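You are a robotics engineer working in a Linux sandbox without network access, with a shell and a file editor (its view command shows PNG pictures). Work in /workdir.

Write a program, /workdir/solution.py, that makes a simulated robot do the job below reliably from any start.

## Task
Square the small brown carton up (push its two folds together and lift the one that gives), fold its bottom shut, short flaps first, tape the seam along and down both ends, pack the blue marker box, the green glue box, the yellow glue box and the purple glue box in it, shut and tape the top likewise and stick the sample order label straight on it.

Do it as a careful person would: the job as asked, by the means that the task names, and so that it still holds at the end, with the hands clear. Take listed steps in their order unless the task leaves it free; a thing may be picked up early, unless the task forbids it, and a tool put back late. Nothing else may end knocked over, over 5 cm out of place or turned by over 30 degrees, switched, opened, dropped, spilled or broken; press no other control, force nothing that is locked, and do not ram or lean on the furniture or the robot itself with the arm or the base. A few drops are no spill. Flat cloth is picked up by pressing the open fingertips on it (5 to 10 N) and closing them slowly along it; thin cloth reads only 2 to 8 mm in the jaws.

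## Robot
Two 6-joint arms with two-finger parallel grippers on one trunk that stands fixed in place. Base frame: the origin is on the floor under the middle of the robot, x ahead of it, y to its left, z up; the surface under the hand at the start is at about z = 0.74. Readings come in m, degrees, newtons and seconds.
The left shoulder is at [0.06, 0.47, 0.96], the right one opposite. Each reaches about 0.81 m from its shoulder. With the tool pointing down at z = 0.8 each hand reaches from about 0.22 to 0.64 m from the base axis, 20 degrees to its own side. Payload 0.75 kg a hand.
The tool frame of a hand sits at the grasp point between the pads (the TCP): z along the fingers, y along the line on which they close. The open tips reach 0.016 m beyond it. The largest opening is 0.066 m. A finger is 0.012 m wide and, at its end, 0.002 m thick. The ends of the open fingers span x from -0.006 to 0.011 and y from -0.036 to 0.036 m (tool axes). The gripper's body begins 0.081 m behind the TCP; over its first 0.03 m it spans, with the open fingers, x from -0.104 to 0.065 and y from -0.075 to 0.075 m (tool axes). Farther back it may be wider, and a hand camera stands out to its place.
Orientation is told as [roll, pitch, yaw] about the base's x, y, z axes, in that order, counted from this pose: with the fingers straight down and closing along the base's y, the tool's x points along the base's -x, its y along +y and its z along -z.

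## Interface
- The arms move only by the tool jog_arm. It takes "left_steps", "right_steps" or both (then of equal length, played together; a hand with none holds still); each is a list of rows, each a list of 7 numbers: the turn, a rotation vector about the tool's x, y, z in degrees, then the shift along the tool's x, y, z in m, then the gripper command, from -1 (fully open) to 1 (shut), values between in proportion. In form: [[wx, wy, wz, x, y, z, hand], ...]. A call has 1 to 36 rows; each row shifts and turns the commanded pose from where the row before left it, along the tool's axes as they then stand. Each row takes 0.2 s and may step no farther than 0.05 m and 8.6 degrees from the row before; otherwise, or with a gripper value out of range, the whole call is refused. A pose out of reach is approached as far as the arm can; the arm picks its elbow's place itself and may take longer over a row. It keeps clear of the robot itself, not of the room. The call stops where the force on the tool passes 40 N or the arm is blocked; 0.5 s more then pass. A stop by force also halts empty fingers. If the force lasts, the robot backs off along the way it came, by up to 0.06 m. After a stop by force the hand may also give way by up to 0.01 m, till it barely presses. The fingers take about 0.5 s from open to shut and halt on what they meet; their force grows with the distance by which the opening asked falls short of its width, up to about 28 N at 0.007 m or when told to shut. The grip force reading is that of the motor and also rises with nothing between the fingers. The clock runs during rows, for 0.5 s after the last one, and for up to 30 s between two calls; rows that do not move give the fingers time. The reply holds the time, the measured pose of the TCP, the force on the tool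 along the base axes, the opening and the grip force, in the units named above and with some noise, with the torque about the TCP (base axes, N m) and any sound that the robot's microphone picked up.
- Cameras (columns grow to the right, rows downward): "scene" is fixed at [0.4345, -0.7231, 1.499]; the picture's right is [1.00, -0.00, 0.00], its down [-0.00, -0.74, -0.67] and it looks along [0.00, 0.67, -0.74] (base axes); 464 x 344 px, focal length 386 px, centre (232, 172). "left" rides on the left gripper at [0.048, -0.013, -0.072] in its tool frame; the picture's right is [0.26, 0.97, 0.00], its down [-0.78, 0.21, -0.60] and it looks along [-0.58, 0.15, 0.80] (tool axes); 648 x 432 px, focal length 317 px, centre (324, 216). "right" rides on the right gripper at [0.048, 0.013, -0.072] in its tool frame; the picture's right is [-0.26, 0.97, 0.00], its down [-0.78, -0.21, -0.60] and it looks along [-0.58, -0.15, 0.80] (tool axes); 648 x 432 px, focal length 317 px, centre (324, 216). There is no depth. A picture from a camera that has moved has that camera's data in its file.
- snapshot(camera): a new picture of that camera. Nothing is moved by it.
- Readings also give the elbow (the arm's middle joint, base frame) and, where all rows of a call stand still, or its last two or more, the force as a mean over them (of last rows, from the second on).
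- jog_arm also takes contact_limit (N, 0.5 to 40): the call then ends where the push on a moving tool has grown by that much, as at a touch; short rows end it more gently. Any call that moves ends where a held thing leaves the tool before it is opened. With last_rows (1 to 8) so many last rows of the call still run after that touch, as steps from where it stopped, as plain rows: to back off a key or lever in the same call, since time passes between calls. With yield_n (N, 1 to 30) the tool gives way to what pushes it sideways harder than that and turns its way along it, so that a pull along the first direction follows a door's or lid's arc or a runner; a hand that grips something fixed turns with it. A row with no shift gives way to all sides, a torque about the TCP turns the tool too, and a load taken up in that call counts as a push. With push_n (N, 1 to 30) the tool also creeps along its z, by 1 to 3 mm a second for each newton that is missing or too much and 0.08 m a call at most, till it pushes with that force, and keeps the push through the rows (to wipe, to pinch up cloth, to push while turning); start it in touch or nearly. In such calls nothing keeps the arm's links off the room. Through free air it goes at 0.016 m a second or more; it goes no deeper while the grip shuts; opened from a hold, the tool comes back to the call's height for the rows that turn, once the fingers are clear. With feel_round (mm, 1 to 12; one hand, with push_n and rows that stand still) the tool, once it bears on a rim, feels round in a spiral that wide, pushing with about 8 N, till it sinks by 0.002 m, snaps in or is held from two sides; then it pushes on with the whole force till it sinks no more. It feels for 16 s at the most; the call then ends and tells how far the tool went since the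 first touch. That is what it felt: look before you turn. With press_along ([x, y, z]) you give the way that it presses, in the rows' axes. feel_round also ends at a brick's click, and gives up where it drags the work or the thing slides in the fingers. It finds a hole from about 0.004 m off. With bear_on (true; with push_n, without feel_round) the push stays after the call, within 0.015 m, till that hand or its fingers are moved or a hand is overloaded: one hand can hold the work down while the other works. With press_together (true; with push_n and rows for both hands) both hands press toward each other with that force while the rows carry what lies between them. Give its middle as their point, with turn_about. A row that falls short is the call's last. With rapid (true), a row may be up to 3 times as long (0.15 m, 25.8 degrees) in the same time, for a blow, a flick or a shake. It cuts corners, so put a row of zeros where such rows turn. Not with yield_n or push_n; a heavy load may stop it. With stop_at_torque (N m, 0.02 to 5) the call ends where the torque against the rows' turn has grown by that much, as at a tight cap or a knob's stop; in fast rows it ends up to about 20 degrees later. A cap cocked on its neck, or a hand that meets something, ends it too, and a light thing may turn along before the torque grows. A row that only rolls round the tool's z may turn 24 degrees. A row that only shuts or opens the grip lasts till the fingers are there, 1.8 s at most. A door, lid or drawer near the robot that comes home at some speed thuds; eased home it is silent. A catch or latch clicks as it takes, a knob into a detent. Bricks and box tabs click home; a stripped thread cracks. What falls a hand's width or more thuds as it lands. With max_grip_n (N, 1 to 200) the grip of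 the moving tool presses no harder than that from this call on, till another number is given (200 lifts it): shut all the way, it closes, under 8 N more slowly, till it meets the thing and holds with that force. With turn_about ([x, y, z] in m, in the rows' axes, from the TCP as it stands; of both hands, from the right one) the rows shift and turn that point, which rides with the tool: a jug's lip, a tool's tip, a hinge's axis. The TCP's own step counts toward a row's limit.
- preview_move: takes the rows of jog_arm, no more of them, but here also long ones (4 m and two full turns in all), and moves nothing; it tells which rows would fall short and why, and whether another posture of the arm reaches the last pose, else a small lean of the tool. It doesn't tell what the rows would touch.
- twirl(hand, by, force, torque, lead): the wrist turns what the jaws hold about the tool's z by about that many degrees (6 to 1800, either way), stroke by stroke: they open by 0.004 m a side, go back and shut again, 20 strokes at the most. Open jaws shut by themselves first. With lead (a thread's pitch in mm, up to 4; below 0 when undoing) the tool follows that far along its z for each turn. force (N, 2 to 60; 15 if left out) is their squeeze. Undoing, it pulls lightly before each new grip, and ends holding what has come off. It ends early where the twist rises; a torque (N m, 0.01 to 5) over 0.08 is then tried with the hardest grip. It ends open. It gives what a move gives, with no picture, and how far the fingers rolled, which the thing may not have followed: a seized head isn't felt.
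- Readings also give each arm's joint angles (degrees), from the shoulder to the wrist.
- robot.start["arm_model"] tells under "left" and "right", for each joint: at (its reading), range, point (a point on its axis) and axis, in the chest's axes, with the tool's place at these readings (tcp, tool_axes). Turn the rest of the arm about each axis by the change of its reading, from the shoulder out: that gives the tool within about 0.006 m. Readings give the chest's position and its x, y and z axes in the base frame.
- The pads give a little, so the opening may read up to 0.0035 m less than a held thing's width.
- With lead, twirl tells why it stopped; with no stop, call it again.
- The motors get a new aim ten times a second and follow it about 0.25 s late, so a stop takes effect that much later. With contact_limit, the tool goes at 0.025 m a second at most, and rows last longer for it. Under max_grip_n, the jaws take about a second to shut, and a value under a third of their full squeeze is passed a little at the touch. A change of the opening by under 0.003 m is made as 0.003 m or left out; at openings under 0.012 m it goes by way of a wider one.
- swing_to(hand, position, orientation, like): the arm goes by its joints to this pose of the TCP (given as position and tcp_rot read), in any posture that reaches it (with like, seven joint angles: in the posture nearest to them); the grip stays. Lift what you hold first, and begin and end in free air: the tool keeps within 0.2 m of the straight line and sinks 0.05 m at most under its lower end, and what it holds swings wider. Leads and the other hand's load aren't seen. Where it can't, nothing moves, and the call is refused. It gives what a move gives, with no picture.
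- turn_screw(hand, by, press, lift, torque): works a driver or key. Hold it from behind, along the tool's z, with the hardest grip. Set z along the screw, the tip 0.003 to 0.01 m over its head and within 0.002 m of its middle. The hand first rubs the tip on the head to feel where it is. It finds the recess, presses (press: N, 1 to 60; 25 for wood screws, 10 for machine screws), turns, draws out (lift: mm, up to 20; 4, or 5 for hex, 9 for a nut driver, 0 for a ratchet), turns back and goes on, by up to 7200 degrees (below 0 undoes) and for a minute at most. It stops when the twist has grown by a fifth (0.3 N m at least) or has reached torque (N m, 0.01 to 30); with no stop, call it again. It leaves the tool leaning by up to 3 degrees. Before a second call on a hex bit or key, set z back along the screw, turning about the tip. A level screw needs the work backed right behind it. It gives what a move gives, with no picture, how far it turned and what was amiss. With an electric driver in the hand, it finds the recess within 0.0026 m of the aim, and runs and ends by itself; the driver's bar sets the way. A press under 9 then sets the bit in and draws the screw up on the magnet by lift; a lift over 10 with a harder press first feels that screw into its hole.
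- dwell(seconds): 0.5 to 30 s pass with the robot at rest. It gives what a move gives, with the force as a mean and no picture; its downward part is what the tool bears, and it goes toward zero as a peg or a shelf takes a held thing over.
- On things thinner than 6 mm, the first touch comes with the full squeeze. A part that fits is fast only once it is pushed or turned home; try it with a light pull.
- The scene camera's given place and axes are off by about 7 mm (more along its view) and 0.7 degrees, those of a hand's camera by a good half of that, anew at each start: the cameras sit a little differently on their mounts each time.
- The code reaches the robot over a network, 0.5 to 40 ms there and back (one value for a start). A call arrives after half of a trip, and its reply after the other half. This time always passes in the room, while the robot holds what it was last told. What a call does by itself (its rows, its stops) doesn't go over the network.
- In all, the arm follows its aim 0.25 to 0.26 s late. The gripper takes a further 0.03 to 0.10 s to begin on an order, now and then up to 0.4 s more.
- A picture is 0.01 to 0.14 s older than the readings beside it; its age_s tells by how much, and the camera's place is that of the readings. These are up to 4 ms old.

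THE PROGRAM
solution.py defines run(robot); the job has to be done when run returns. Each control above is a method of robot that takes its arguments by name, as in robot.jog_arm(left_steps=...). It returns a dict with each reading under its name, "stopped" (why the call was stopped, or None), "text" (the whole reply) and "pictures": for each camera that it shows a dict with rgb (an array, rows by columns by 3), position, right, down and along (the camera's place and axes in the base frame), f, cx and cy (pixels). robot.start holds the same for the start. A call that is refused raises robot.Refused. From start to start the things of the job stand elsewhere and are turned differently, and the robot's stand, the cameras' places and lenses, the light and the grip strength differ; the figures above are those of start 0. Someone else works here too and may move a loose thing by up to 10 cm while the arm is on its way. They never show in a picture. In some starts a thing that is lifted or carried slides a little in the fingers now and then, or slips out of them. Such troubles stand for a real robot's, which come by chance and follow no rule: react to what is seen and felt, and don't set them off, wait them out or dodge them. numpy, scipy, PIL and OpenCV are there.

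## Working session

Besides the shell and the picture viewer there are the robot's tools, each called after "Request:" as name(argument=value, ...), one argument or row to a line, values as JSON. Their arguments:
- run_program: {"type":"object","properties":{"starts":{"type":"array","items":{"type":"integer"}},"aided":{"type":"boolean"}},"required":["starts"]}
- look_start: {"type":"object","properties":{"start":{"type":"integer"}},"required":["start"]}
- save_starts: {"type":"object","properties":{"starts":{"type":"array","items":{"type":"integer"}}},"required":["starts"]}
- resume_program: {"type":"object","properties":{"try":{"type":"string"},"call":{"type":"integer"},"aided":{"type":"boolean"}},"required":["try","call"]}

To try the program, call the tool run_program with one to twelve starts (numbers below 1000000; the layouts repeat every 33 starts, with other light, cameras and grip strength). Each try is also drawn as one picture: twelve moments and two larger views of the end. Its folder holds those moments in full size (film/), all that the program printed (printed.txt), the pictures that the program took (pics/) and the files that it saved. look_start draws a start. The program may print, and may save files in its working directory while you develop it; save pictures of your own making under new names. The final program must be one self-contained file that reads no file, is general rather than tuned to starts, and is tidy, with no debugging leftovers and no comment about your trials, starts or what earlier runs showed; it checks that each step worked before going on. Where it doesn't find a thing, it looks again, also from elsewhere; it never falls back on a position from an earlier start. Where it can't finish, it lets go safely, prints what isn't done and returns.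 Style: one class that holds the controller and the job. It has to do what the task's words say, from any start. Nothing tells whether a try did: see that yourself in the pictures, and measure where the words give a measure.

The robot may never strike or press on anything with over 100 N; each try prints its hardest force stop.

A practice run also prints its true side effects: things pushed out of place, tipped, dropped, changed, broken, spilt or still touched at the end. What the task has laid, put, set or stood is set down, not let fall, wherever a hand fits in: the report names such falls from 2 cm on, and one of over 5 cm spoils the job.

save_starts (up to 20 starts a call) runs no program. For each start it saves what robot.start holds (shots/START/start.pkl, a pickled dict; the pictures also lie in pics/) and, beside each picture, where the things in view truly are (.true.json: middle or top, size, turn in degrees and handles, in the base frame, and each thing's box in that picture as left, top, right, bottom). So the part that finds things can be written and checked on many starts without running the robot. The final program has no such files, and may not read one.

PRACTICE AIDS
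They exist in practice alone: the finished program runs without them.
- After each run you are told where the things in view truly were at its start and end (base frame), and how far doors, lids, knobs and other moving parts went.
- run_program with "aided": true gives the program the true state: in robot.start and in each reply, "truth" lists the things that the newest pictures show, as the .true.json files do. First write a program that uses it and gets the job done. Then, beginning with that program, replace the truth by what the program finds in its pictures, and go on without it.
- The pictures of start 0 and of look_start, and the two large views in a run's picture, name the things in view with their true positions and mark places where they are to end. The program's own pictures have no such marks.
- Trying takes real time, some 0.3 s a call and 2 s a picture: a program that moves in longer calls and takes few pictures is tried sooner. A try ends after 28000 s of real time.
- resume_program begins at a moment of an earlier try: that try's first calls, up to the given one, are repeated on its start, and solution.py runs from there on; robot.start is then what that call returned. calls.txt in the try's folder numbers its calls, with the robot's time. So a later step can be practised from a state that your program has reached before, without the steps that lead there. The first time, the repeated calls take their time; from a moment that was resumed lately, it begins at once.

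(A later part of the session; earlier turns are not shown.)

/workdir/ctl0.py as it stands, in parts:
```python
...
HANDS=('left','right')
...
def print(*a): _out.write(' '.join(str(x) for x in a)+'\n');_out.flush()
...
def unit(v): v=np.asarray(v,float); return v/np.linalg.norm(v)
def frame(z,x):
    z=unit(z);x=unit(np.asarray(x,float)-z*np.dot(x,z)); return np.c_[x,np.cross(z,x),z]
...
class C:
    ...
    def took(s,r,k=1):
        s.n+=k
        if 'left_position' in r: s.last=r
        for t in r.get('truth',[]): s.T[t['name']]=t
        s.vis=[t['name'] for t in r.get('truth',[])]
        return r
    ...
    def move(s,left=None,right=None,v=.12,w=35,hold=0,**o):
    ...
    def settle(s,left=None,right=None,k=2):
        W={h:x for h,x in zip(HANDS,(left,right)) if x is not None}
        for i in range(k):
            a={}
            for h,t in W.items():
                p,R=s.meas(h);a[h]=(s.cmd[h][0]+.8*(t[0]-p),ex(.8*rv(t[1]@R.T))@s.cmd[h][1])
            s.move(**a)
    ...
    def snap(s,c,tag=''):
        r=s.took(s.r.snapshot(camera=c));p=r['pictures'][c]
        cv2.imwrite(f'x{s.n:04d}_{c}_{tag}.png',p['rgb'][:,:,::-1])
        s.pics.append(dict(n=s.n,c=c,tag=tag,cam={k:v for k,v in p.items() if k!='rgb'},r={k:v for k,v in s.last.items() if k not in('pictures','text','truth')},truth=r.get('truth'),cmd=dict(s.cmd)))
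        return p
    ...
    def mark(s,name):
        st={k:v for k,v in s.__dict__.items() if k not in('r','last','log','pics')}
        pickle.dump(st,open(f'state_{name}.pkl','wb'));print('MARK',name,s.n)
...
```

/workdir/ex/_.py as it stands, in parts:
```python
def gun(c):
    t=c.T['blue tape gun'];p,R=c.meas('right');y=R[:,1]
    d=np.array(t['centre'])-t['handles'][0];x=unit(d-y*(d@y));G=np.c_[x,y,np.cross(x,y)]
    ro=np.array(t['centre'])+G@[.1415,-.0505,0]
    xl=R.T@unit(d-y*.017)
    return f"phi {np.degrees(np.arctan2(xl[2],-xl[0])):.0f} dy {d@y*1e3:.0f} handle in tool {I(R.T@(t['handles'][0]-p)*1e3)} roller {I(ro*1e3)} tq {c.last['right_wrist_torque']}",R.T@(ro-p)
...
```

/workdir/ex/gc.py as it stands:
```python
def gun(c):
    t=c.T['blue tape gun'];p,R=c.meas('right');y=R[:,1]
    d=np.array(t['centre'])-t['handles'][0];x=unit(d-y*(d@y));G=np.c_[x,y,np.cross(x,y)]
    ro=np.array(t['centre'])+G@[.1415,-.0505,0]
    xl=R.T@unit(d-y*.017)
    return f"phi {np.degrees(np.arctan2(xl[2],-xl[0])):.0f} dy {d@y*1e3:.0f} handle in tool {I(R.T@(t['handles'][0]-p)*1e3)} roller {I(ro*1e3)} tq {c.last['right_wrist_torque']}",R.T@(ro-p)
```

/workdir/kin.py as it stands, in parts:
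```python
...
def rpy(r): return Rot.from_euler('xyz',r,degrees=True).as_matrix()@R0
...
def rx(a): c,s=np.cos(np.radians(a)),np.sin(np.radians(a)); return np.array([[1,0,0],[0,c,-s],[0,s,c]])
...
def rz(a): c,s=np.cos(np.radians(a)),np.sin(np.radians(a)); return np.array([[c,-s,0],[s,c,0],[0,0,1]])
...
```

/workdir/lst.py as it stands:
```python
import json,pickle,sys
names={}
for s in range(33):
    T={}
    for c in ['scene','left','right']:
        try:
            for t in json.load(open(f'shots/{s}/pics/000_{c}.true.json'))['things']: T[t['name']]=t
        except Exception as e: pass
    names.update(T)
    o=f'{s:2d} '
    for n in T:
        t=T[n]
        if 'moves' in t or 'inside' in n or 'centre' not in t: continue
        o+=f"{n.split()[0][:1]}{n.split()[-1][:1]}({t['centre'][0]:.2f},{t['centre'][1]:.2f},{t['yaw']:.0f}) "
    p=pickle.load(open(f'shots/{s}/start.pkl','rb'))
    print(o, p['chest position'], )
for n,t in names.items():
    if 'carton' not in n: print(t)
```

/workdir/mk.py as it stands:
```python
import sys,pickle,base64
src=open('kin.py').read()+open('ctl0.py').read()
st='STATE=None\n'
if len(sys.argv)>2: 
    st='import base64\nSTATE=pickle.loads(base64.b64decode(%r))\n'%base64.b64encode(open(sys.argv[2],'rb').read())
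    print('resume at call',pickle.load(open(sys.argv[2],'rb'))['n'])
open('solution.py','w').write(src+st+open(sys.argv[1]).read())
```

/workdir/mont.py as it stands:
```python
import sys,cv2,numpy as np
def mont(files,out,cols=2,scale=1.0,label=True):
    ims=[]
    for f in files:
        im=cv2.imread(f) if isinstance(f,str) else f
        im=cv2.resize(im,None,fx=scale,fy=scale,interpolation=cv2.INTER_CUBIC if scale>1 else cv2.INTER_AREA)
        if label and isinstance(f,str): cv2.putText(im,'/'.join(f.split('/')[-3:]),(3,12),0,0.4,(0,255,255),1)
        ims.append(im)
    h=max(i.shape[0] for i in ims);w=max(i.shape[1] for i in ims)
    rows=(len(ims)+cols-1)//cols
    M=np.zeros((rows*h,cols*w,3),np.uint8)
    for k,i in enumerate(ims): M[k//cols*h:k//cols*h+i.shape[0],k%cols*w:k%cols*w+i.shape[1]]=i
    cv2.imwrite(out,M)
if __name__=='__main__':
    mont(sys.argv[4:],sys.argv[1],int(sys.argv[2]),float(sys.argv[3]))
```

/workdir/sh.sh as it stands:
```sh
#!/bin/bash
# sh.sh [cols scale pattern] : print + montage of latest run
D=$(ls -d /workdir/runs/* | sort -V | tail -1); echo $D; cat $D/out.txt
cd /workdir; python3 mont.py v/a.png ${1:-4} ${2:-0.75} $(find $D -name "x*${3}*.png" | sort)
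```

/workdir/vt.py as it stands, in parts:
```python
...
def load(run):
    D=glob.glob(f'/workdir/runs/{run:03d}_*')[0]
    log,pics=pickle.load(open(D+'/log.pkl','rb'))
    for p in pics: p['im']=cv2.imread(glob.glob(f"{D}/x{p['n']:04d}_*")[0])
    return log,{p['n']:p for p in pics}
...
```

View /workdir/v/a.png

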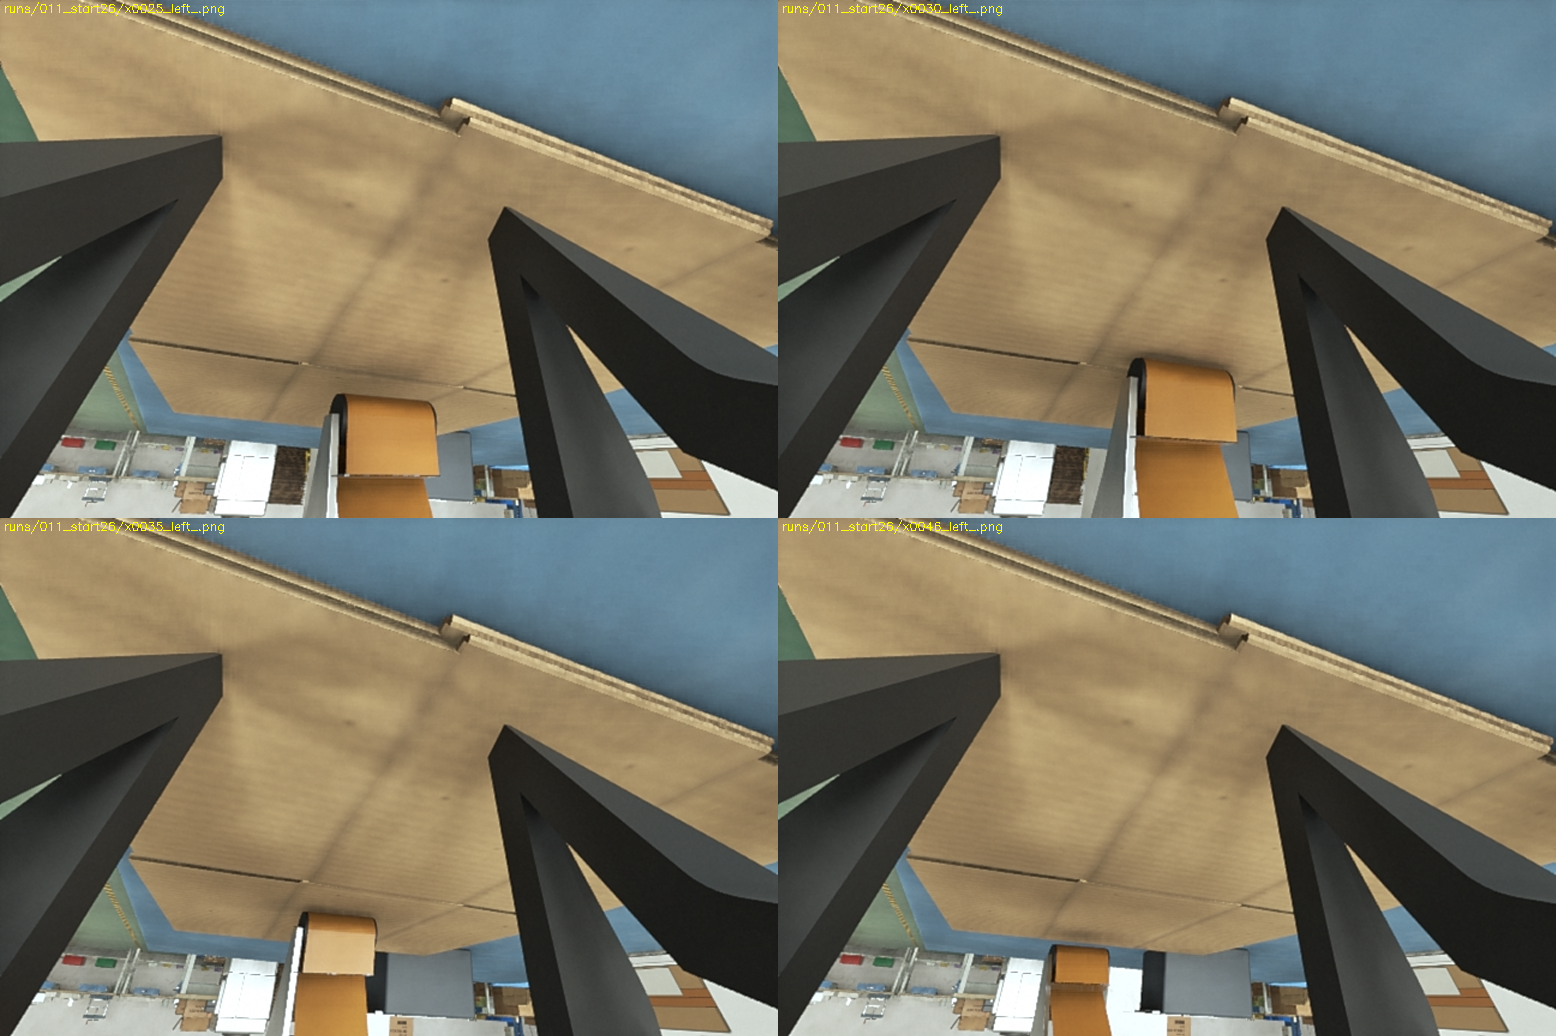

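```bash
cd /workdir; for d in runs/*; do echo $d; ls $d | grep '^x' | tr '\n' ' '; echo; done; cat shots/26/pics/*scene.true.json | python3 -c "
import json,sys
for t in json.load(sys.stdin)['things']: print(t['name'])"; python3 lst.py | head -40
```

```text
runs/002_start1

runs/004_start0

runs/005_start0

runs/006_start9
x0005_scene_.png x0006_left_.png x0007_right_.png x0013_scene_.png x0014_left_.png x0015_right_.png x0021_scene_.png x0022_left_.png x0023_right_.png x0027_scene_.png x0031_scene_.png x0035_scene_.png x0037_scene_.png x0038_left_.png x0039_right_.png x0042_scene_.png 
runs/007_start15
x0014_scene_.png x0015_left_.png x0016_right_.png x0020_scene_.png x0024_scene_.png x0028_scene_.png x0030_left_.png x0031_right_.png x0034_scene_.png 
runs/008_start26
x0013_scene_.png x0014_left_.png x0015_right_.png x0019_scene_.png x0023_scene_.png x0027_scene_.png x0029_left_.png x0030_right_.png x0033_scene_.png 
runs/009_start26
x0002_right_.png x0006_right_.png x0009_right_.png x0011_right_.png x0013_right_.png x0016_left_top.png x0018_left_t2.png x0020_left_t3.png x0022_left_t4.png x0023_scene_.png 
runs/010_start26
x0002_right_.png x0016_scene_.png x0021_scene_.png 
runs/011_start26
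x0017_scene_.png x0025_left_.png x0030_left_.png x0035_left_.png x0036_scene_.png x0040_left_.png x0042_left_.png x0044_left_.png x0046_left_.png x0047_scene_.png 
small brown carton
blue marker box
small brown carton inside
green glue box
yellow glue box
purple glue box
sample order label
small brown carton left bottom flap
small brown carton front bottom flap
small brown carton back bottom flap
small brown carton left wall
small brown carton back wall
small brown carton left top flap
small brown carton front top flap
small brown carton back top flap
 0 sc(0.32,-0.04,-93) bb(0.56,0.23,36) gb(0.30,0.33,77) yb(0.40,0.19,-17) pb(0.44,0.33,-5) sl(0.51,-0.39,-82)  [0.0001, 0.0001, 0.9601]
 1 sc(0.38,-0.06,-62) bb(0.48,0.23,-179) gb(0.53,0.13,-4) yb(0.32,0.14,-146) pb(0.27,0.33,145) sl(0.52,-0.43,-94)  [0.0002, 0.0, 0.9601]
 2 sc(0.33,0.07,-77) bb(0.55,0.36,-89) gb(0.43,0.45,91) yb(0.38,0.30,-9) pb(0.31,0.49,174) sl(0.38,-0.29,-98) lf(0.41,-0.30,-98)  [0.0001, -0.0, 0.9599]
 3 sc(0.33,-0.04,-75) bb(0.47,0.41,49) gb(0.58,0.00,27) yb(0.27,0.21,-159) pb(0.28,0.36,-131) sl(0.48,-0.38,-81) lf(0.51,-0.38,-81)  [-0.0003, -0.0, 0.9599]
 4 bb(0.54,0.17,76) gb(0.38,0.21,136) yb(0.25,0.18,-118) pb(0.36,0.35,30) sl(0.41,-0.39,-80) lf(0.44,-0.39,-80)  [0.0001, -0.0001, 0.9599]
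 5 bb(0.62,0.38,100) gb(0.55,0.03,-62) yb(0.32,0.30,-103) pb(0.27,0.46,16) sl(0.39,-0.28,-86) lf(0.41,-0.28,-86)  [0.0, 0.0, 0.9601]
 6 sc(0.31,-0.01,-79) bb(0.54,0.17,-84) gb(0.48,0.43,70) yb(0.33,0.20,-54) pb(0.31,0.34,-74) sl(0.44,-0.35,-83) lf(0.47,-0.35,-83)  [-0.0001, -0.0001, 0.9601]
 7 sc(0.38,0.12,-90) bb(0.52,0.30,-13) gb(0.53,0.50,172) yb(0.35,0.32,148) pb(0.38,0.45,72) sl(0.47,-0.26,-90) lf(0.50,-0.26,-90)  [0.0, -0.0002, 0.9601]
 8 sc(0.48,0.07,-90) bb(0.57,0.28,-1) gb(0.54,0.40,-121) yb(0.34,0.27,132) pb(0.35,0.45,-113) sl(0.57,-0.31,-90)  [-0.0, 0.0001, 0.96]
 9 sc(0.38,0.07,-90) bb(0.52,0.25,-169) gb(0.56,0.35,-173) yb(0.23,0.34,-101) pb(0.38,0.40,3) sl(0.47,-0.31,-90)  [0.0001, -0.0, 0.9601]
10 sc(0.51,-0.01,-90) bb(0.58,0.21,-157) gb(0.38,0.30,-11) yb(0.36,0.18,53) pb(0.32,-0.04,-84) sl(0.48,-0.38,-103)  [0.0001, 0.0001, 0.9601]
11 sc(0.45,0.02,-76) bb(0.48,0.22,-152) gb(0.40,0.38,55) yb(0.31,0.23,153) pb(0.58,0.46,148) sl(0.52,-0.33,-96) lf(0.55,-0.34,-96)  [-0.0, 0.0, 0.9601]
12 sc(0.48,0.03,-90) bb(0.48,0.42,-148) gb(0.66,0.23,-87) yb(0.47,0.23,-110) pb(0.33,0.34,-61) sl(0.57,-0.36,-90)  [0.0001, -0.0001, 0.96]
13 sc(0.48,0.07,-90) bb(0.53,0.26,159) gb(0.65,0.40,89) yb(0.41,0.48,133) pb(0.54,0.45,-77) sl(0.57,-0.31,-90)  [-0.0001, 0.0, 0.9599]
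14 sc(0.34,-0.06,-99) bb(0.54,0.09,76) gb(0.32,0.30,-16) yb(0.31,0.15,157) pb(0.53,0.34,-82) sl(0.50,-0.38,-84) lf(0.53,-0.38,-84) ll(0.73,-0.10,-93)  [0.0, -0.0, 0.96]
15 sc(0.41,0.04,-75) bb(0.64,0.13,-18) gb(0.69,0.39,-167) yb(0.39,0.25,104) pb(0.49,0.46,-69) sl(0.63,-0.34,-66)  [-0.0001, 0.0003, 0.9599]
16 sc(0.39,0.01,-86) bb(0.51,0.25,-163) gb(0.46,0.40,104) yb(0.35,0.19,1) pb(0.25,0.35,68) sl(0.45,-0.39,-77)  [-0.0, -0.0001, 0.9601]
17 sc(0.48,0.03,-90) bb(0.67,0.21,-71) gb(0.52,0.35,107) yb(0.65,0.37,76) pb(0.39,0.36,-45) sl(0.57,-0.36,-90)  [0.0001, 0.0001, 0.9598]
18 sc(0.46,-0.09,-108) bb(0.49,0.14,-14) gb(0.50,0.26,5) yb(0.33,0.15,-118) pb(0.33,0.30,59) sl(0.59,-0.38,-125)  [-0.0, -0.0001, 0.96]
19 sc(0.50,0.06,-90) bb(0.60,0.36,-74) gb(0.49,0.50,82) yb(0.52,0.24,3) pb(0.46,0.32,-174) sl(0.69,-0.28,-75)  [-0.0, -0.0001, 0.9601]
20 sc(0.38,0.11,-89) bb(0.53,0.31,-22) gb(0.51,0.43,-23) yb(0.48,0.54,-37) pb(0.29,0.34,33) sl(0.36,-0.25,-93) lf(0.39,-0.25,-93)  [-0.0001, 0.0002, 0.9599]
21 sc(0.38,-0.03,-90) bb(0.55,0.14,-157) gb(0.47,0.36,169) yb(0.29,0.21,124) pb(0.28,0.33,168) sl(0.47,-0.41,-90) lf(0.50,-0.41,-90)  [0.0001, -0.0, 0.96]
22 sc(0.38,0.12,-90) bb(0.54,0.32,88) gb(0.47,0.52,-72) yb(0.44,0.33,143) pb(0.24,0.46,119) sl(0.47,-0.26,-90) lf(0.50,-0.26,-90)  [0.0001, -0.0, 0.9599]
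23 sc(0.47,-0.03,-102) bb(0.49,0.22,139) gb(0.49,0.46,14) yb(0.32,0.19,-123) pb(0.35,0.38,86) sl(0.62,-0.34,-103)  [0.0, 0.0, 0.96]
24 sc(0.36,-0.01,-78) bb(0.41,0.41,31) gb(0.60,0.20,-88) yb(0.34,0.20,-96) pb(0.24,0.26,-118) sl(0.51,-0.34,-79)  [0.0001, 0.0001, 0.96]
25 sc(0.33,-0.02,-84) bb(0.56,0.13,-2) gb(0.57,0.33,-139) yb(0.42,0.23,-90) pb(0.37,0.36,-50) sl(0.54,-0.38,-114)  [-0.0001, -0.0001, 0.96]
26 sc(0.48,-0.05,-84) bb(0.68,0.21,-24) gb(0.72,0.33,36) yb(0.54,0.17,-94) pb(0.56,0.35,-4) sl(0.64,-0.39,-79)  [-0.0, 0.0, 0.9601]
27 bb(0.43,0.39,-24) gb(0.55,0.19,57) yb(0.44,0.17,111) pb(0.27,0.22,-177) sl(0.49,-0.40,-92)  [0.0001, 0.0, 0.96]
28 sc(0.35,0.03,-85) bb(0.60,0.27,49) gb(0.58,0.12,-91) yb(0.41,0.27,19) pb(0.48,0.43,-122) sl(0.37,-0.33,-104) lf(0.40,-0.34,-104)  [-0.0001, -0.0001, 0.9599]
29 sc(0.33,0.06,-96) bb(0.45,0.27,-3) gb(0.48,0.41,-78) yb(0.25,0.27,-106) pb(0.36,0.40,13) sl(0.51,-0.29,-80) ll(0.69,0.07,-89)  [0.0001, -0.0, 0.9599]
30 sc(0.43,0.03,-90) bb(0.51,0.43,-160) gb(0.30,0.27,68) yb(0.44,0.22,126) pb(0.32,0.39,-31) sl(0.53,-0.36,-90) lf(0.55,-0.36,-90)  [-0.0001, -0.0001, 0.96]
31 sc(0.38,0.03,-90) bb(0.55,0.20,-178) gb(0.54,0.28,7) yb(0.31,0.23,0) pb(0.42,0.35,-109) sl(0.47,-0.36,-90)  [-0.0, 0.0, 0.96]
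32 sc(0.47,0.05,-123) bb(0.56,0.26,176) gb(0.54,0.35,33) yb(0.32,0.27,-43) pb(0.41,0.47,44) sl(0.56,-0.29,-91) lf(0.59,-0.29,-91)  [-0.0001, 0.0001, 0.9601]
{'name': 'blue marker box', 'centre': [0.56, 0.259, 0.76], 'size': [0.14, 0.04, 0.04], 'yaw': 176.0, 'tilt': 0, 'foot_top_z': [0.74, 0.78], 'box': [585, 229, 626, 254]}
{'name': 'green glue box', 'centre': [0.536, 0.349, 0.761], 'size': [0.102, 0.042, 0.042], 'yaw': 33.0, 'tilt': 0, 'foot_top_z': [0.74, 0.782]}
{'name': 'yellow glue box', 'centre': [0.324, 0.27, 0.754], 'size': [0.11, 0.053, 0.028], 'yaw': -43.0, 'tilt': 0, 'foot_top_z': [0.74, 0.768], 'box': [609, 0, 648, 29]}
{'name': 'purple glue box', 'centre': [0.405, 0.47, 0.754], 'size': [0.11, 0.053, 0.028], 'yaw': 44.0, 'tilt': 0, 'foot_top_z': [0.74, 0.768]}
{'name': 'sample order label', 'centre': [0.561, -0.294, 0.815], 'size': [0.076, 0.114, 0.0], 'yaw': -91.0, 'tilt': 0, 'foot_top_z': [0.814, 0.816], 'box': [127, 273, 213, 338]}
{'name': 'label feeder', 'centre': [0.587, -0.295, 0.777], 'size': [0.12, 0.118, 0.075], 'yaw': -91.0, 'tilt': 0, 'foot_top_z': [0.74, 0.815], 'box': [118, 252, 246, 351]}
{'name': 'leaflet', 'centre': [0.691, 0.072, 0.873], 'size': [0.42, 0.193, 0.265], 'yaw': -89.0, 'tilt': 0, 'foot_top_z': [0.74, 1.005], 'box': [280, 269, 579, 432]}
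```

View /workdir/start0/pics/000_scene.png

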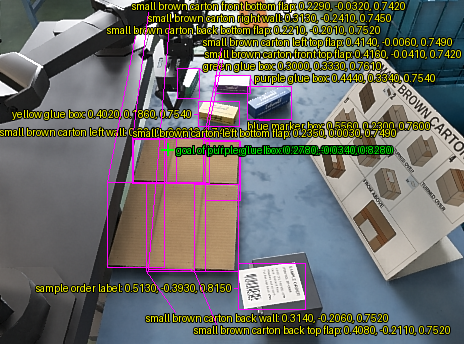

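```bash
cd /workdir; cat > ex/g4.py <<'E'
def job(c):
    c.snap('scene');c.snap('left')
    def pose(ro,e):
        R=rx(90-e)@rpy([0,-3,0]);return (np.array(ro)-R@off,R)
    def tell(tag): c.tell(tag,['right']);print('    ',gun(c)[0])
    off=gun(c)[1];tell('start')
    z=.753
    for i in range(4):
        z-=.012;c.move(right=pose([.48,-.08,z],50),v=.03);tell('down')
    c.move(right=(None,),hold=5);c.snap('left')
    for y in (-.11,-.14,-.17):
        c.move(right=pose([.48,y,z],50),v=.04);tell('pull')
    c.snap('left')
    c.move(right=pose([.48,-.17,.80],50),v=.08);tell('up');c.snap('left')
    off=gun(c)[1]
    c.move(right=pose([.48,-.08,.80],80),v=.08);tell('up')
    for z in (.77,.76,.75,.74): c.move(right=pose([.48,-.08,z],80),v=.03);tell('down')
    c.snap('left')
    for y in (-.11,-.14,-.17):
        c.move(right=pose([.48,y,z],80),v=.04);tell('pull')
    c.snap('left')
    c.move(right=pose([.48,-.17,.80],80),v=.08);tell('up');c.snap('left');c.snap('scene')
E
cat ex/gc.py ex/g4.py > ex/_.py; python3 mk.py ex/_.py runs/011_start26/state_pressed.pkl
```

```text
resume at call 30
```

Request:
resume_program(
  try="runs/011_start26",
  call=30,
  aided=true,
)

```text
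start 26: the program ran to its end; ended at 63 s after 27 calls; force stops 0; side effects: sample carton left bottom is still touched; sample gun is still touched; picture: runs/012_start26/film.png
truly, at the start (base frame, m): small brown carton middle [0.478, -0.049, 0.742], turned -84.0 degrees; blue marker box middle [0.68, 0.209, 0.76], turned -24.0 degrees; small brown carton inside top [0.433, -0.054, 0.828], turned -84.0 degrees; green glue box middle [0.718, 0.331, 0.761], turned 36.0 degrees; yellow glue box middle [0.544, 0.165, 0.754], turned -94.0 degrees; purple glue box middle [0.562, 0.355, 0.754], turned -4.0 degrees; sample order label middle [0.636, -0.388, 0.815], turned -79.0 degrees; small brown carton left bottom flap middle [0.385, -0.024, 0.749], turned to 0.0 degrees (shut 90.0, open 0.0); small brown carton front bottom flap middle [0.385, -0.059, 0.742], turned to 0.0 degrees (shut 90.0, open 0.0); small brown carton back bottom flap middle [0.402, -0.228, 0.752], turned to 0.0 degrees (shut 90.0, open 0.0); small brown carton left wall middle [0.474, -0.015, 0.749], turned to 2.0 degrees (shut 90.0, open 0.0); small brown carton back wall middle [0.496, -0.218, 0.752], turned to 178.0 degrees (shut 90.0, open 0.0); small brown carton left top flap middle [0.564, -0.005, 0.749], turned to 0.0 degrees (shut 90.0, open 0.0); small brown carton front top flap middle [0.571, -0.04, 0.742], turned to 0.0 degrees (shut 90.0, open 0.0); small brown carton back top flap middle [0.589, -0.209, 0.752], turned to 0.0 degrees (shut 90.0, open 0.0)
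truly, at the end (base frame, m): small brown carton middle [0.479, -0.051, 0.742], turned -84.0 degrees; blue marker box middle [0.68, 0.209, 0.76], turned -24.0 degrees; green glue box middle [0.718, 0.331, 0.761], turned 36.0 degrees; yellow glue box middle [0.544, 0.165, 0.754], turned -94.0 degrees; purple glue box middle [0.562, 0.355, 0.754], turned -4.0 degrees; sample order label middle [0.636, -0.388, 0.815], turned -79.0 degrees; small brown carton left bottom flap middle [0.386, -0.026, 0.748], turned to 0.3 degrees (shut 90.0, open 0.0); small brown carton left wall middle [0.475, -0.016, 0.749], turned to 2.0 degrees (shut 90.0, open 0.0); small brown carton front bottom flap middle [0.385, -0.061, 0.742], turned to -0.0 degrees (shut 90.0, open 0.0); blue tape gun middle [0.418, -0.136, 0.913], turned 35.0 degrees; small brown carton left top flap middle [0.564, -0.007, 0.748], turned to 0.3 degrees (shut 90.0, open 0.0); small brown carton front top flap middle [0.572, -0.042, 0.742], turned to 0.0 degrees (shut 90.0, open 0.0); small brown carton back bottom flap middle [0.403, -0.23, 0.752], turned to 0.0 degrees (shut 90.0, open 0.0); small brown carton back wall middle [0.497, -0.22, 0.752], turned to 178.0 degrees (shut 90.0, open 0.0); small brown carton back top flap middle [0.59, -0.21, 0.751], turned to 0.4 degrees (shut 90.0, open 0.0); label feeder middle [0.661, -0.383, 0.777], turned -79.0 degrees
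truly, parts that move: small brown carton left bottom flap turns from 90 (shut) to 0 (open) degrees: 0 at the start, 0 to 0.3 on the way, 0.3 at the end; small brown carton front bottom flap turns from 90 (shut) to 0 (open) degrees: 0 at the start, 0 to 0 on the way, -0 at the end; small brown carton back bottom flap turns from 90 (shut) to 0 (open) degrees: 0 at the start, 0 to 0 on the way, 0 at the end; small brown carton left wall turns from 90 (shut) to 0 (open) degrees: 2 at the start, 2 to 2 on the way, 2 at the end; small brown carton back wall turns from 90 (shut) to 0 (open) degrees: 178 at the start, 178 to 178 on the way, 178 at the end; small brown carton left top flap turns from 90 (shut) to 0 (open) degrees: 0 at the start, 0 to 0.4 on the way, 0.3 at the end; small brown carton front top flap turns from 90 (shut) to 0 (open) degrees: 0 at the start, 0 to 0 on the way, 0 at the end; small brown carton back top flap turns from 90 (shut) to 0 (open) degrees: 0 at the start, 0 to 0.5 on the way, 0.4 at the end
```

```bash
cd /workdir; ./sh.sh 3 0.8 left
```

```text
/workdir/runs/012_start26
[32] start R (482,-212,982) e(-1,2,8) F(1,-1,5) g22| B[478 -51 742] y-84 t0 LW2 
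     phi 96 dy 15 handle in tool (-6,-2,19) roller (480,-72,765) tq [0.42, 0.03, 0.12]
[33] down R (484,-211,970) e(-2,4,10) F(1,0,6) g22| B[478 -51 742] y-84 t0 LW2 
     phi 95 dy 22 handle in tool (-6,-2,19) roller (484,-66,761) tq [0.72, 0.04, 0.15]
[34] down R (486,-210,962) e(0,5,14) F(1,-1,9) g23| B[478 -51 742] y-84 t0 LW2 
     phi 96 dy 26 handle in tool (-6,-2,18) roller (486,-61,758) tq [1.07, 0.05, 0.19]
[35] down R (487,-207,956) e(2,8,20) F(1,-1,12) g23| B[478 -51 742] y-84 t0 LW2 
     phi 95 dy 27 handle in tool (-5,-1,18) roller (492,-54,756) tq [1.81, 0.18, 0.26]
[36] down R (488,-206,950) e(3,9,26) F(1,-1,16) g24| B[478 -51 742] y-84 t0 LW2 
     phi 96 dy 28 handle in tool (-5,0,18) roller (492,-50,754) tq [2.23, 0.26, 0.26]
[39] pull R (487,-238,933) e(1,7,9) F(1,0,4) g26| B[479 -51 742] y-84 t0 LW2 
     phi 81 dy 32 handle in tool (-10,5,13) roller (549,-89,748) tq [1.09, -0.39, 0.18]
[40] pull R (487,-264,927) e(1,11,3) F(4,5,4) g26| B[479 -51 742] y-84 t0 LW2 
     phi 81 dy 35 handle in tool (-11,5,12) roller (551,-113,745) tq [1.32, -0.71, 0.01]
[41] pull R (487,-294,923) e(1,11,-1) F(3,4,4) g26| B[479 -51 742] y-84 t0 LW2 
     phi 80 dy 36 handle in tool (-12,6,12) roller (551,-141,743) tq [1.37, -0.63, 0.07]
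[43] up R (483,-304,993) e(-3,1,-27) F(1,1,-7) g19| B[479 -51 742] y-84 t0 LW2 
     phi 73 dy 10 handle in tool (-22,-2,14) roller (575,-186,780) tq [-0.31, 0.16, -0.1]
[45] up R (381,-85,1035) e(4,-6,-4) F(-2,-8,-5) g19| B[479 -51 742] y-84 t0 LW2 
     phi 70 dy 6 handle in tool (-27,-1,10) roller (501,-93,804) tq [-0.08, -0.01, -0.21]
[46] down R (380,-82,1010) e(3,-3,1) F(2,-1,0) g19| B[479 -51 742] y-84 t0 LW2 
     phi 68 dy 7 handle in tool (-28,-1,9) roller (509,-89,784) tq [-0.24, 0.18, -0.18]
[47] down R (379,-82,999) e(2,-3,0) F(3,-1,-1) g19| B[479 -51 742] y-84 t0 LW2 
     phi 67 dy 7 handle in tool (-27,-1,10) roller (511,-90,775) tq [-0.24, 0.11, -0.23]
[48] down R (378,-80,990) e(1,-1,1) F(2,2,2) g19| B[479 -51 742] y-84 t0 LW2 
     phi 66 dy 7 handle in tool (-27,-1,8) roller (516,-87,769) tq [-0.42, -0.07, -0.09]
[49] down R (376,-78,983) e(0,1,4) F(0,0,2) g19| B[479 -51 742] y-84 t0 LW2 
     phi 63 dy 6 handle in tool (-28,-1,8) roller (528,-84,771) tq [-0.35, -0.09, 0.0]
[51] pull R (371,-101,967) e(-6,8,-12) F(4,7,2) g18| B[479 -51 742] y-84 t0 LW2 
     phi 56 dy 15 handle in tool (-30,1,4) roller (541,-99,771) tq [0.09, -0.02, 0.28]
[52] pull R (374,-134,967) e(-3,5,-11) F(5,7,0) g19| B[479 -51 742] y-84 t0 LW2 
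     phi 56 dy 22 handle in tool (-30,3,5) roller (544,-124,774) tq [0.09, -0.12, 0.2]
[53] pull R (375,-164,967) e(-2,5,-11) F(5,6,-1) g18| B[479 -51 742] y-84 t0 LW2 
     phi 56 dy 22 handle in tool (-30,3,5) roller (545,-155,774) tq [0.08, -0.12, 0.24]
[55] up R (375,-167,1016) e(-2,2,-23) F(-1,1,-7) g18| B[479 -51 742] y-84 t0 LW2 
     phi 81 dy 15 handle in tool (-26,0,14) roller (444,-165,768) tq [-0.06, 0.1, 0.02]
```

View /workdir/v/a.png

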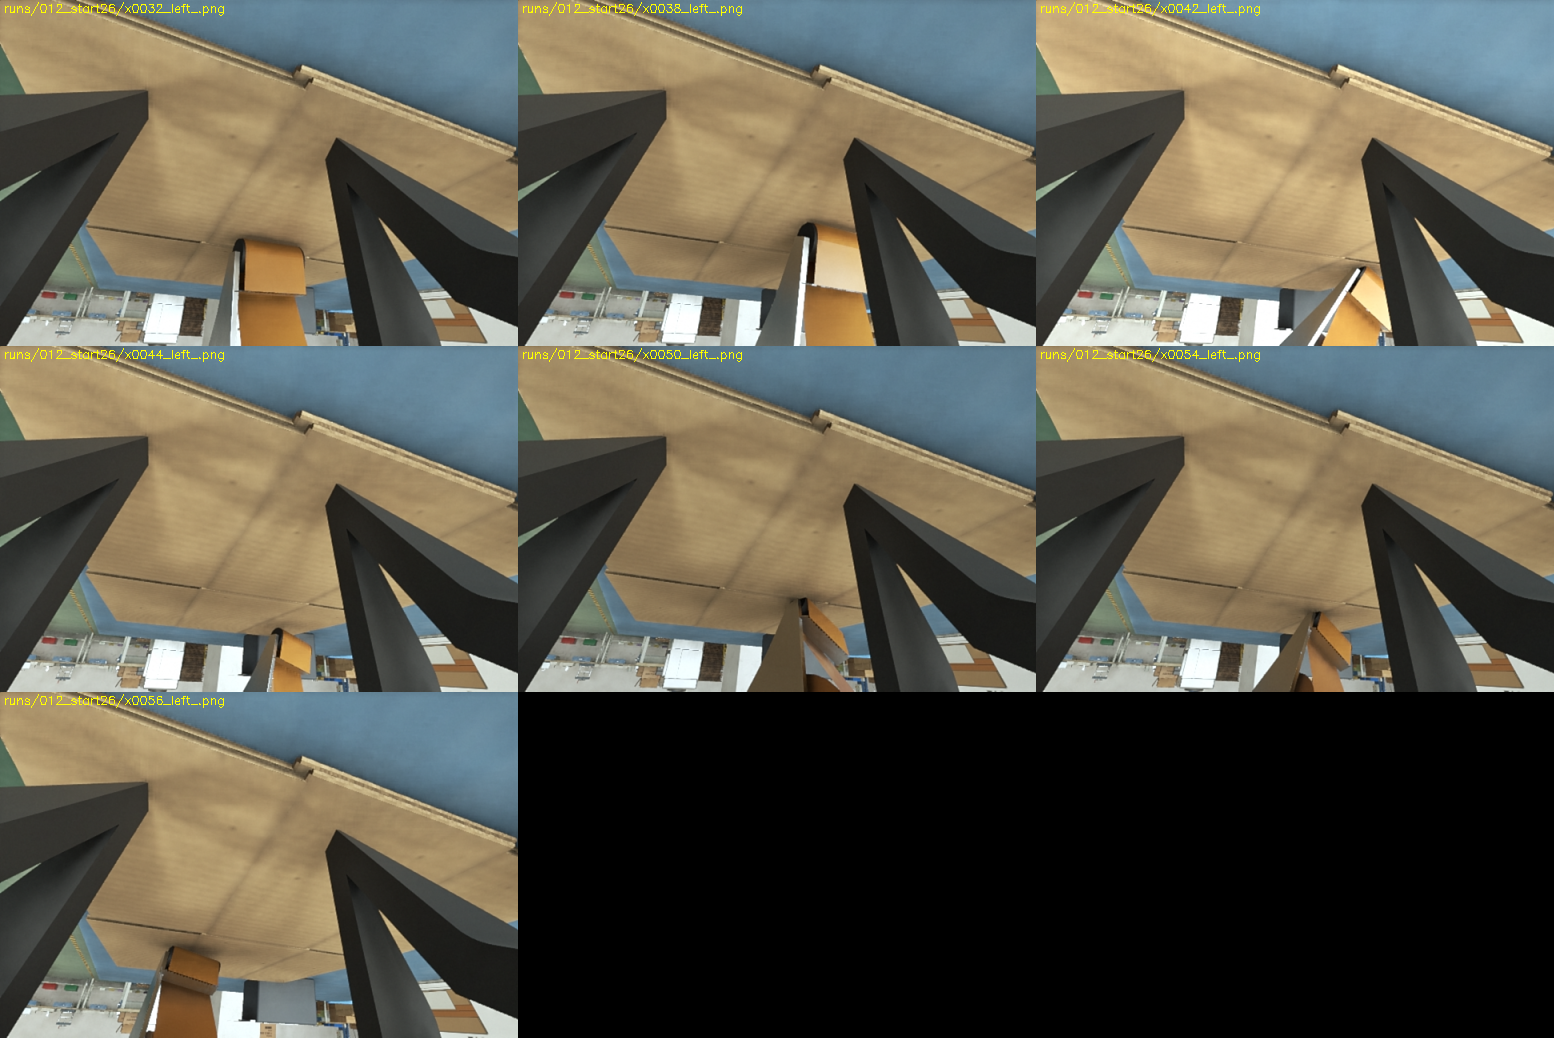

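```bash
cd /workdir
python3 mont.py v/a.png 3 0.8 runs/009_start26/x0002_right_.png runs/009_start26/x0016_left_top.png runs/009_start26/x0018_left_t2.png runs/009_start26/x0020_left_t3.png runs/009_start26/x0022_left_t4.png runs/009_start26/x0023_scene_.png
```

```text
(no output)
```

View /workdir/v/a.png

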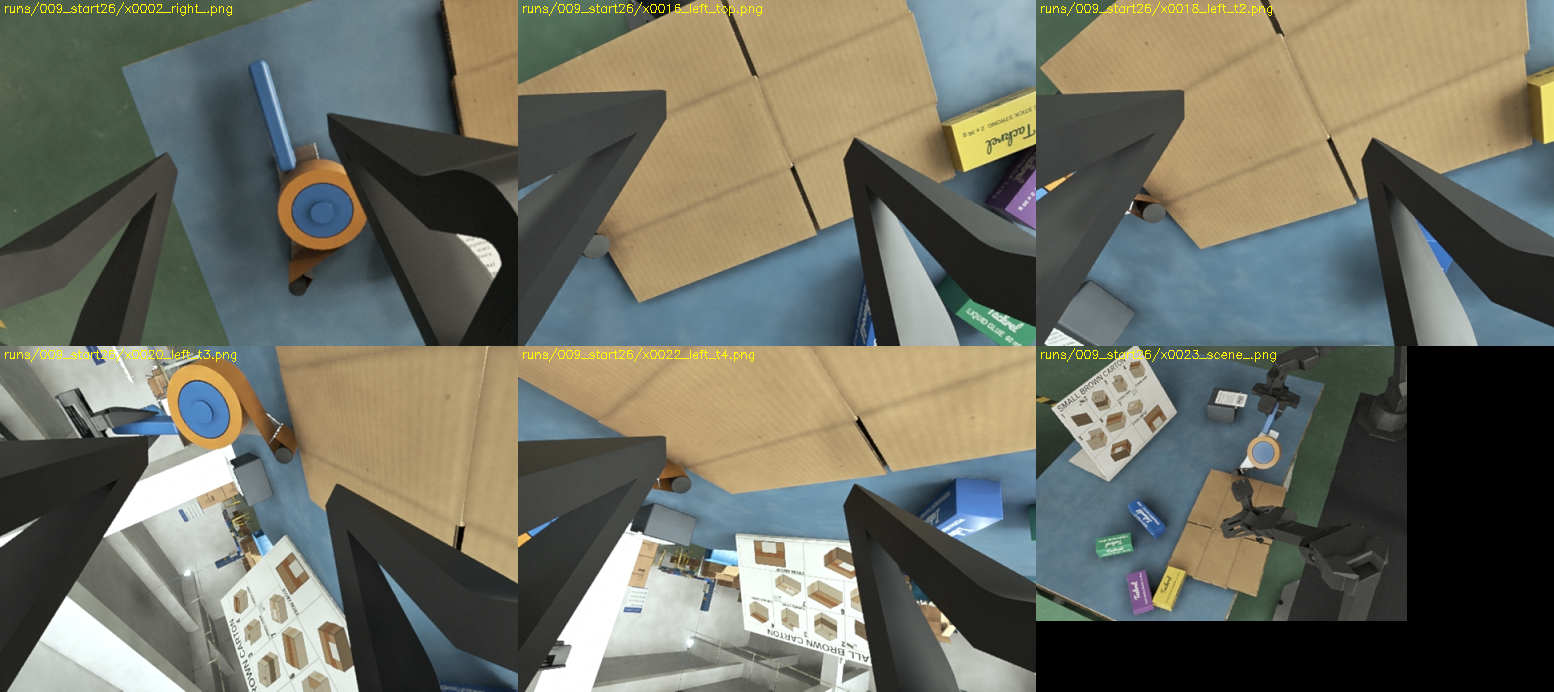

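```bash
cd /workdir; cat > ex/h.py <<'E'
def tool(d,a):
    a=np.radians(a);return frame(d*np.sin(a)-Z*np.cos(a),-d*np.cos(a)-Z*np.sin(a))
def toolu(d,a): return tool(d,a)@rz(180)
def at(p,R,g=None): return (np.asarray(p)-R[:,2]*.016,R)+(() if g is None else (g,))
def cs(a): return np.cos(np.radians(a))
def sn(a): return np.sin(np.radians(a))
def TT(c,n): return c.T['small brown carton '+n]
def cart(c):
    """front wall centre, axes u (along front wall), v (into carton), w (towards the top), angle"""
    o=np.array(c.T['small brown carton']['centre']);w=-unit(TT(c,'left wall')['axis'])
    u=unit(TT(c,'front top flap')['axis']);u=unit(u-w*(u@w))
    return o,u,np.cross(u,w),w,TT(c,'left wall')['now']
E
cat > ex/a2.py <<'E'
def job(c):
    c.snap('scene');o,u,v,w,th=cart(c);print(o,u,v,w,th);o[2]=.74
    RL=tool(u,12);RR=tool(-u,8)
    c.move(left=at(o-.145*u+.10*Z,RL),right=at(o+.315*u+.12*Z,RR))
    l=at(o-.142*u+.02*Z,RL);r=at(o+.312*u+.02*Z,RR)
    c.move(left=l,right=r);c.settle(l,r);c.tell('settled')
    for h in HANDS:
        c.move(**{h:(c.cmd[h][0]-.04*Z,)},v=.02,contact_limit=5);c.tell('touch')
        c.move(**{h:(c.cmd[h][0]+.004*Z,)},v=.02);c.tell('up')
    c.mark('down')
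    c.move(left=(c.cmd['left'][0]+.02*u,),right=(c.cmd['right'][0]-.02*u,),v=.04);c.tell('touch')
    for i in range(6):
        c.move(left=(c.cmd['left'][0]+.003*u,),right=(c.cmd['right'][0]-.003*u,),v=.04);c.tell('push')
        if TT(c,'left wall')['now']>4: break
    c.snap('scene');c.snap('left');c.snap('right')
    p0=c.cmd['right'][0].copy();l0=c.cmd['left'][0]+RL[:,2]*.016
    for a in range(10,91,10):
        R=tool(u,min(12+a*.6,45))
        c.move(right=(p0+.17*(cs(a)-1)*u+max(0,.17*sn(a)-.015)*Z,),left=at(l0+Z*.006*sn(min(12+a*.6,45)),R),v=.06);c.tell(f'arc {a}')
        if a in (50,80): c.snap('scene')
    c.snap('left');c.snap('right')
    c.move(right=(c.cmd['right'][0]+.12*u+.0*Z,),v=.06);c.move(left=(c.cmd['left'][0]-.03*u+.06*Z,));c.tell('off')
    c.took(c.r.dwell(seconds=5));c.tell('later')
    c.snap('scene');c.mark('open')
E
cat > b.sh <<'E'
#!/bin/bash
# b.sh ex/x.py [state]
cd /workdir; cat ex/h.py ex/gc.py $1 > ex/_.py; python3 mk.py ex/_.py $2
E
chmod +x b.sh; ./b.sh ex/a2.py
```

```text
(no output)
```

Request:
run_program(
  starts=[26],
  aided=true,
)

```text
start 26: the program ran to its end; ended at 39 s after 36 calls; force stops 0; side effects: none; picture: runs/013_start26/film.png
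truly, at the start (base frame, m): small brown carton middle [0.478, -0.049, 0.742], turned -84.0 degrees; blue marker box middle [0.68, 0.209, 0.76], turned -24.0 degrees; small brown carton inside top [0.433, -0.054, 0.828], turned -84.0 degrees; green glue box middle [0.718, 0.331, 0.761], turned 36.0 degrees; yellow glue box middle [0.544, 0.165, 0.754], turned -94.0 degrees; purple glue box middle [0.562, 0.355, 0.754], turned -4.0 degrees; sample order label middle [0.636, -0.388, 0.815], turned -79.0 degrees; small brown carton left bottom flap middle [0.385, -0.024, 0.749], turned to 0.0 degrees (shut 90.0, open 0.0); small brown carton front bottom flap middle [0.385, -0.059, 0.742], turned to 0.0 degrees (shut 90.0, open 0.0); small brown carton back bottom flap middle [0.402, -0.228, 0.752], turned to 0.0 degrees (shut 90.0, open 0.0); small brown carton left wall middle [0.474, -0.015, 0.749], turned to 2.0 degrees (shut 90.0, open 0.0); small brown carton back wall middle [0.496, -0.218, 0.752], turned to 178.0 degrees (shut 90.0, open 0.0); small brown carton left top flap middle [0.564, -0.005, 0.749], turned to 0.0 degrees (shut 90.0, open 0.0); small brown carton front top flap middle [0.571, -0.04, 0.742], turned to 0.0 degrees (shut 90.0, open 0.0); small brown carton back top flap middle [0.589, -0.209, 0.752], turned to 0.0 degrees (shut 90.0, open 0.0)
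truly, at the end (base frame, m): small brown carton middle [0.467, -0.035, 0.742], turned -82.0 degrees; blue marker box middle [0.68, 0.209, 0.76], turned -24.0 degrees; small brown carton inside top [0.423, -0.041, 0.828], turned -82.0 degrees; green glue box middle [0.718, 0.331, 0.761], turned 36.0 degrees; yellow glue box middle [0.544, 0.165, 0.754], turned -94.0 degrees; purple glue box middle [0.562, 0.355, 0.754], turned -4.0 degrees; sample order label middle [0.636, -0.388, 0.815], turned -79.0 degrees; small brown carton left wall middle [0.462, 0.0, 0.749], turned to 2.0 degrees (shut 90.0, open 0.0); small brown carton left bottom flap middle [0.373, -0.012, 0.749], turned to 0.0 degrees (shut 90.0, open 0.0); small brown carton left top flap middle [0.551, 0.012, 0.749], turned to 0.0 degrees (shut 90.0, open 0.0); small brown carton front bottom flap middle [0.374, -0.047, 0.742], turned to 0.0 degrees (shut 90.0, open 0.0); small brown carton front top flap middle [0.56, -0.022, 0.742], turned to 0.0 degrees (shut 90.0, open 0.0); small brown carton back wall middle [0.489, -0.203, 0.752], turned to 178.0 degrees (shut 90.0, open 0.0); small brown carton right top flap middle [0.583, -0.226, 0.745], turned to 0.0 degrees (shut 90.0, open 0.0); small brown carton back bottom flap middle [0.396, -0.216, 0.751], turned to 0.2 degrees (shut 90.0, open 0.0); small brown carton back top flap middle [0.582, -0.191, 0.751], turned to 0.2 degrees (shut 90.0, open 0.0)
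truly, parts that move: small brown carton left bottom flap turns from 90 (shut) to 0 (open) degrees: 0 at the start, 0 to 0 on the way, 0 at the end; small brown carton front bottom flap turns from 90 (shut) to 0 (open) degrees: 0 at the start, 0 to 0 on the way, 0 at the end; small brown carton back bottom flap turns from 90 (shut) to 0 (open) degrees: 0 at the start, 0 to 0.2 on the way, 0.2 at the end; small brown carton left wall turns from 90 (shut) to 0 (open) degrees: 2 at the start, 2 to 2 on the way, 2 at the end; small brown carton back wall turns from 90 (shut) to 0 (open) degrees: 178 at the start, 178 to 178 on the way, 178 at the end; small brown carton left top flap turns from 90 (shut) to 0 (open) degrees: 0 at the start, 0 to 0 on the way, 0 at the end; small brown carton front top flap turns from 90 (shut) to 0 (open) degrees: 0 at the start, 0 to 0 on the way, 0 at the end; small brown carton back top flap turns from 90 (shut) to 0 (open) degrees: 0 at the start, 0 to 0.2 on the way, 0.2 at the end
```

```bash
cd /workdir; ./sh.sh 4 0.6
```

```text
/workdir/runs/013_start26
[ 0.478 -0.049  0.742] [ 0.1   -0.995  0.   ] [0. 0. 1.] [ 0.995  0.1   -0.   ] 2.0
[5] settled L (463,97,771) e(3,7,-10) F(1,0,1) g66| R (510,-362,775) e(4,3,5) F(0,0,2) g66| B[478 -49 742] y-84 t0 LW2 
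STOP 6 stopped in row 6 (left hand): the force on the tool changed by as much as was asked; the commanded pose now lies on the row's line, as far along as the tool got
[6] touch L (464,96,762) e(0,0,0) F(-2,2,1) g66| R (510,-362,774) e(3,3,4) F(3,0,-1) g66| B[478 -49 742] y-84 t0 LW2 
[7] up L (464,96,762) e(0,0,-4) F(4,-2,-1) g66| R (509,-362,774) e(3,3,4) F(2,0,1) g66| B[478 -49 742] y-84 t0 LW2 
STOP 8 stopped in row 8 (right hand): the force on the tool changed by as much as was asked; the commanded pose now lies on the row's line, as far along as the tool got
[8] touch L (463,96,762) e(-1,0,-4) F(2,0,0) g66| R (509,-361,758) e(0,0,0) F(-3,-1,0) g66| B[478 -49 742] y-84 t0 LW2 
[9] up L (463,96,762) e(-1,0,-4) F(1,-1,0) g66| R (508,-361,758) e(-1,0,-4) F(1,0,-1) g66| B[478 -49 742] y-84 t0 LW2 
MARK down 9
[10] touch L (468,76,769) e(2,0,3) F(-5,5,1) g66| R (505,-344,760) e(-2,-3,-3) F(-3,-1,0) g66| B[478 -47 742] y-84 t0 LW2 
[11] push L (468,73,769) e(2,0,3) F(-5,5,2) g66| R (505,-341,760) e(-1,-3,-2) F(-3,-2,0) g66| B[478 -45 742] y-84 t0 LW2 
[12] push L (469,71,770) e(2,1,3) F(-5,5,3) g66| R (505,-339,760) e(-1,-4,-2) F(-1,-2,1) g66| B[478 -44 742] y-84 t0 LW2 
[13] push L (469,68,770) e(2,2,4) F(-5,6,2) g66| R (505,-338,761) e(-1,-6,-2) F(-2,-2,-1) g66| B[478 -42 742] y-84 t0 LW2 
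[14] push L (470,65,770) e(3,2,4) F(-6,7,3) g66| R (505,-335,761) e(-1,-6,-1) F(-3,-4,1) g66| B[479 -40 742] y-84 t0 LW2 
[15] push L (471,62,770) e(3,2,4) F(-6,7,3) g66| R (506,-332,762) e(1,-6,0) F(-3,-3,2) g66| B[479 -37 742] y-84 t0 LW2 
[16] push L (471,60,771) e(3,2,5) F(-5,7,3) g66| R (505,-330,762) e(0,-6,0) F(-3,-4,2) g66| B[479 -34 742] y-84 t0 LW2 
[20] arc 10 L (472,61,771) e(5,2,4) F(3,2,12) g66| R (501,-329,764) e(-4,-9,-14) F(0,-3,-4) g66| B[478 -34 742] y-85 t0 LW2 RW2 
[21] arc 20 L (474,64,774) e(7,3,6) F(2,5,14) g66| R (500,-328,788) e(-4,-15,-18) F(1,-6,-4) g66| B[478 -34 749] y-85 t3 LW2 RW2 
[22] arc 30 L (474,64,773) e(7,1,6) F(5,1,11) g66| R (498,-303,818) e(-5,-3,-14) F(0,0,-2) g66| B[477 -38 742] y-85 t0 LW2 RW2 
[23] arc 40 L (475,65,774) e(8,1,7) F(6,1,8) g66| R (498,-287,842) e(-4,-3,-15) F(1,0,-3) g66| B[476 -40 742] y-85 t0 LW2 RW2 
[24] arc 50 L (474,65,773) e(7,0,7) F(5,0,6) g66| R (496,-266,863) e(-3,-3,-15) F(0,0,-4) g66| B[474 -42 742] y-84 t0 LW2 RW2 
[26] arc 60 L (471,64,773) e(5,-2,7) F(2,-1,2) g66| R (494,-241,881) e(-3,-3,-14) F(-1,-1,-3) g66| B[473 -44 742] y-83 t0 LW2 RW2 
[27] arc 70 L (471,64,773) e(4,-2,7) F(1,-1,3) g66| R (493,-214,904) e(-1,-2,-4) F(-4,-2,-2) g66| B[473 -44 742] y-83 t0 LW2 RW2 
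[28] arc 80 L (471,64,773) e(4,-2,7) F(1,-2,4) g66| R (491,-186,918) e(0,-3,4) F(-6,-5,-1) g66| B[472 -44 742] y-83 t0 LW2 RW2 
[30] arc 90 L (471,64,773) e(4,-2,7) F(0,0,5) g66| R (488,-156,920) e(0,-2,2) F(-7,-4,-1) g66| B[472 -44 742] y-83 t0 LW2 RW2 
[34] off L (462,96,810) e(-2,0,-16) F(4,-3,-3) g66| R (499,-273,907) e(-1,0,-10) F(7,3,-1) g66| B[467 -35 742] y-82 t0 LW2 
[35] later L (461,97,811) e(-3,1,-15) F(3,-3,-3) g66| R (499,-274,908) e(-2,-1,-10) F(4,2,-1) g66| B[467 -35 742] y-82 t0 LW2 
MARK open 36
```

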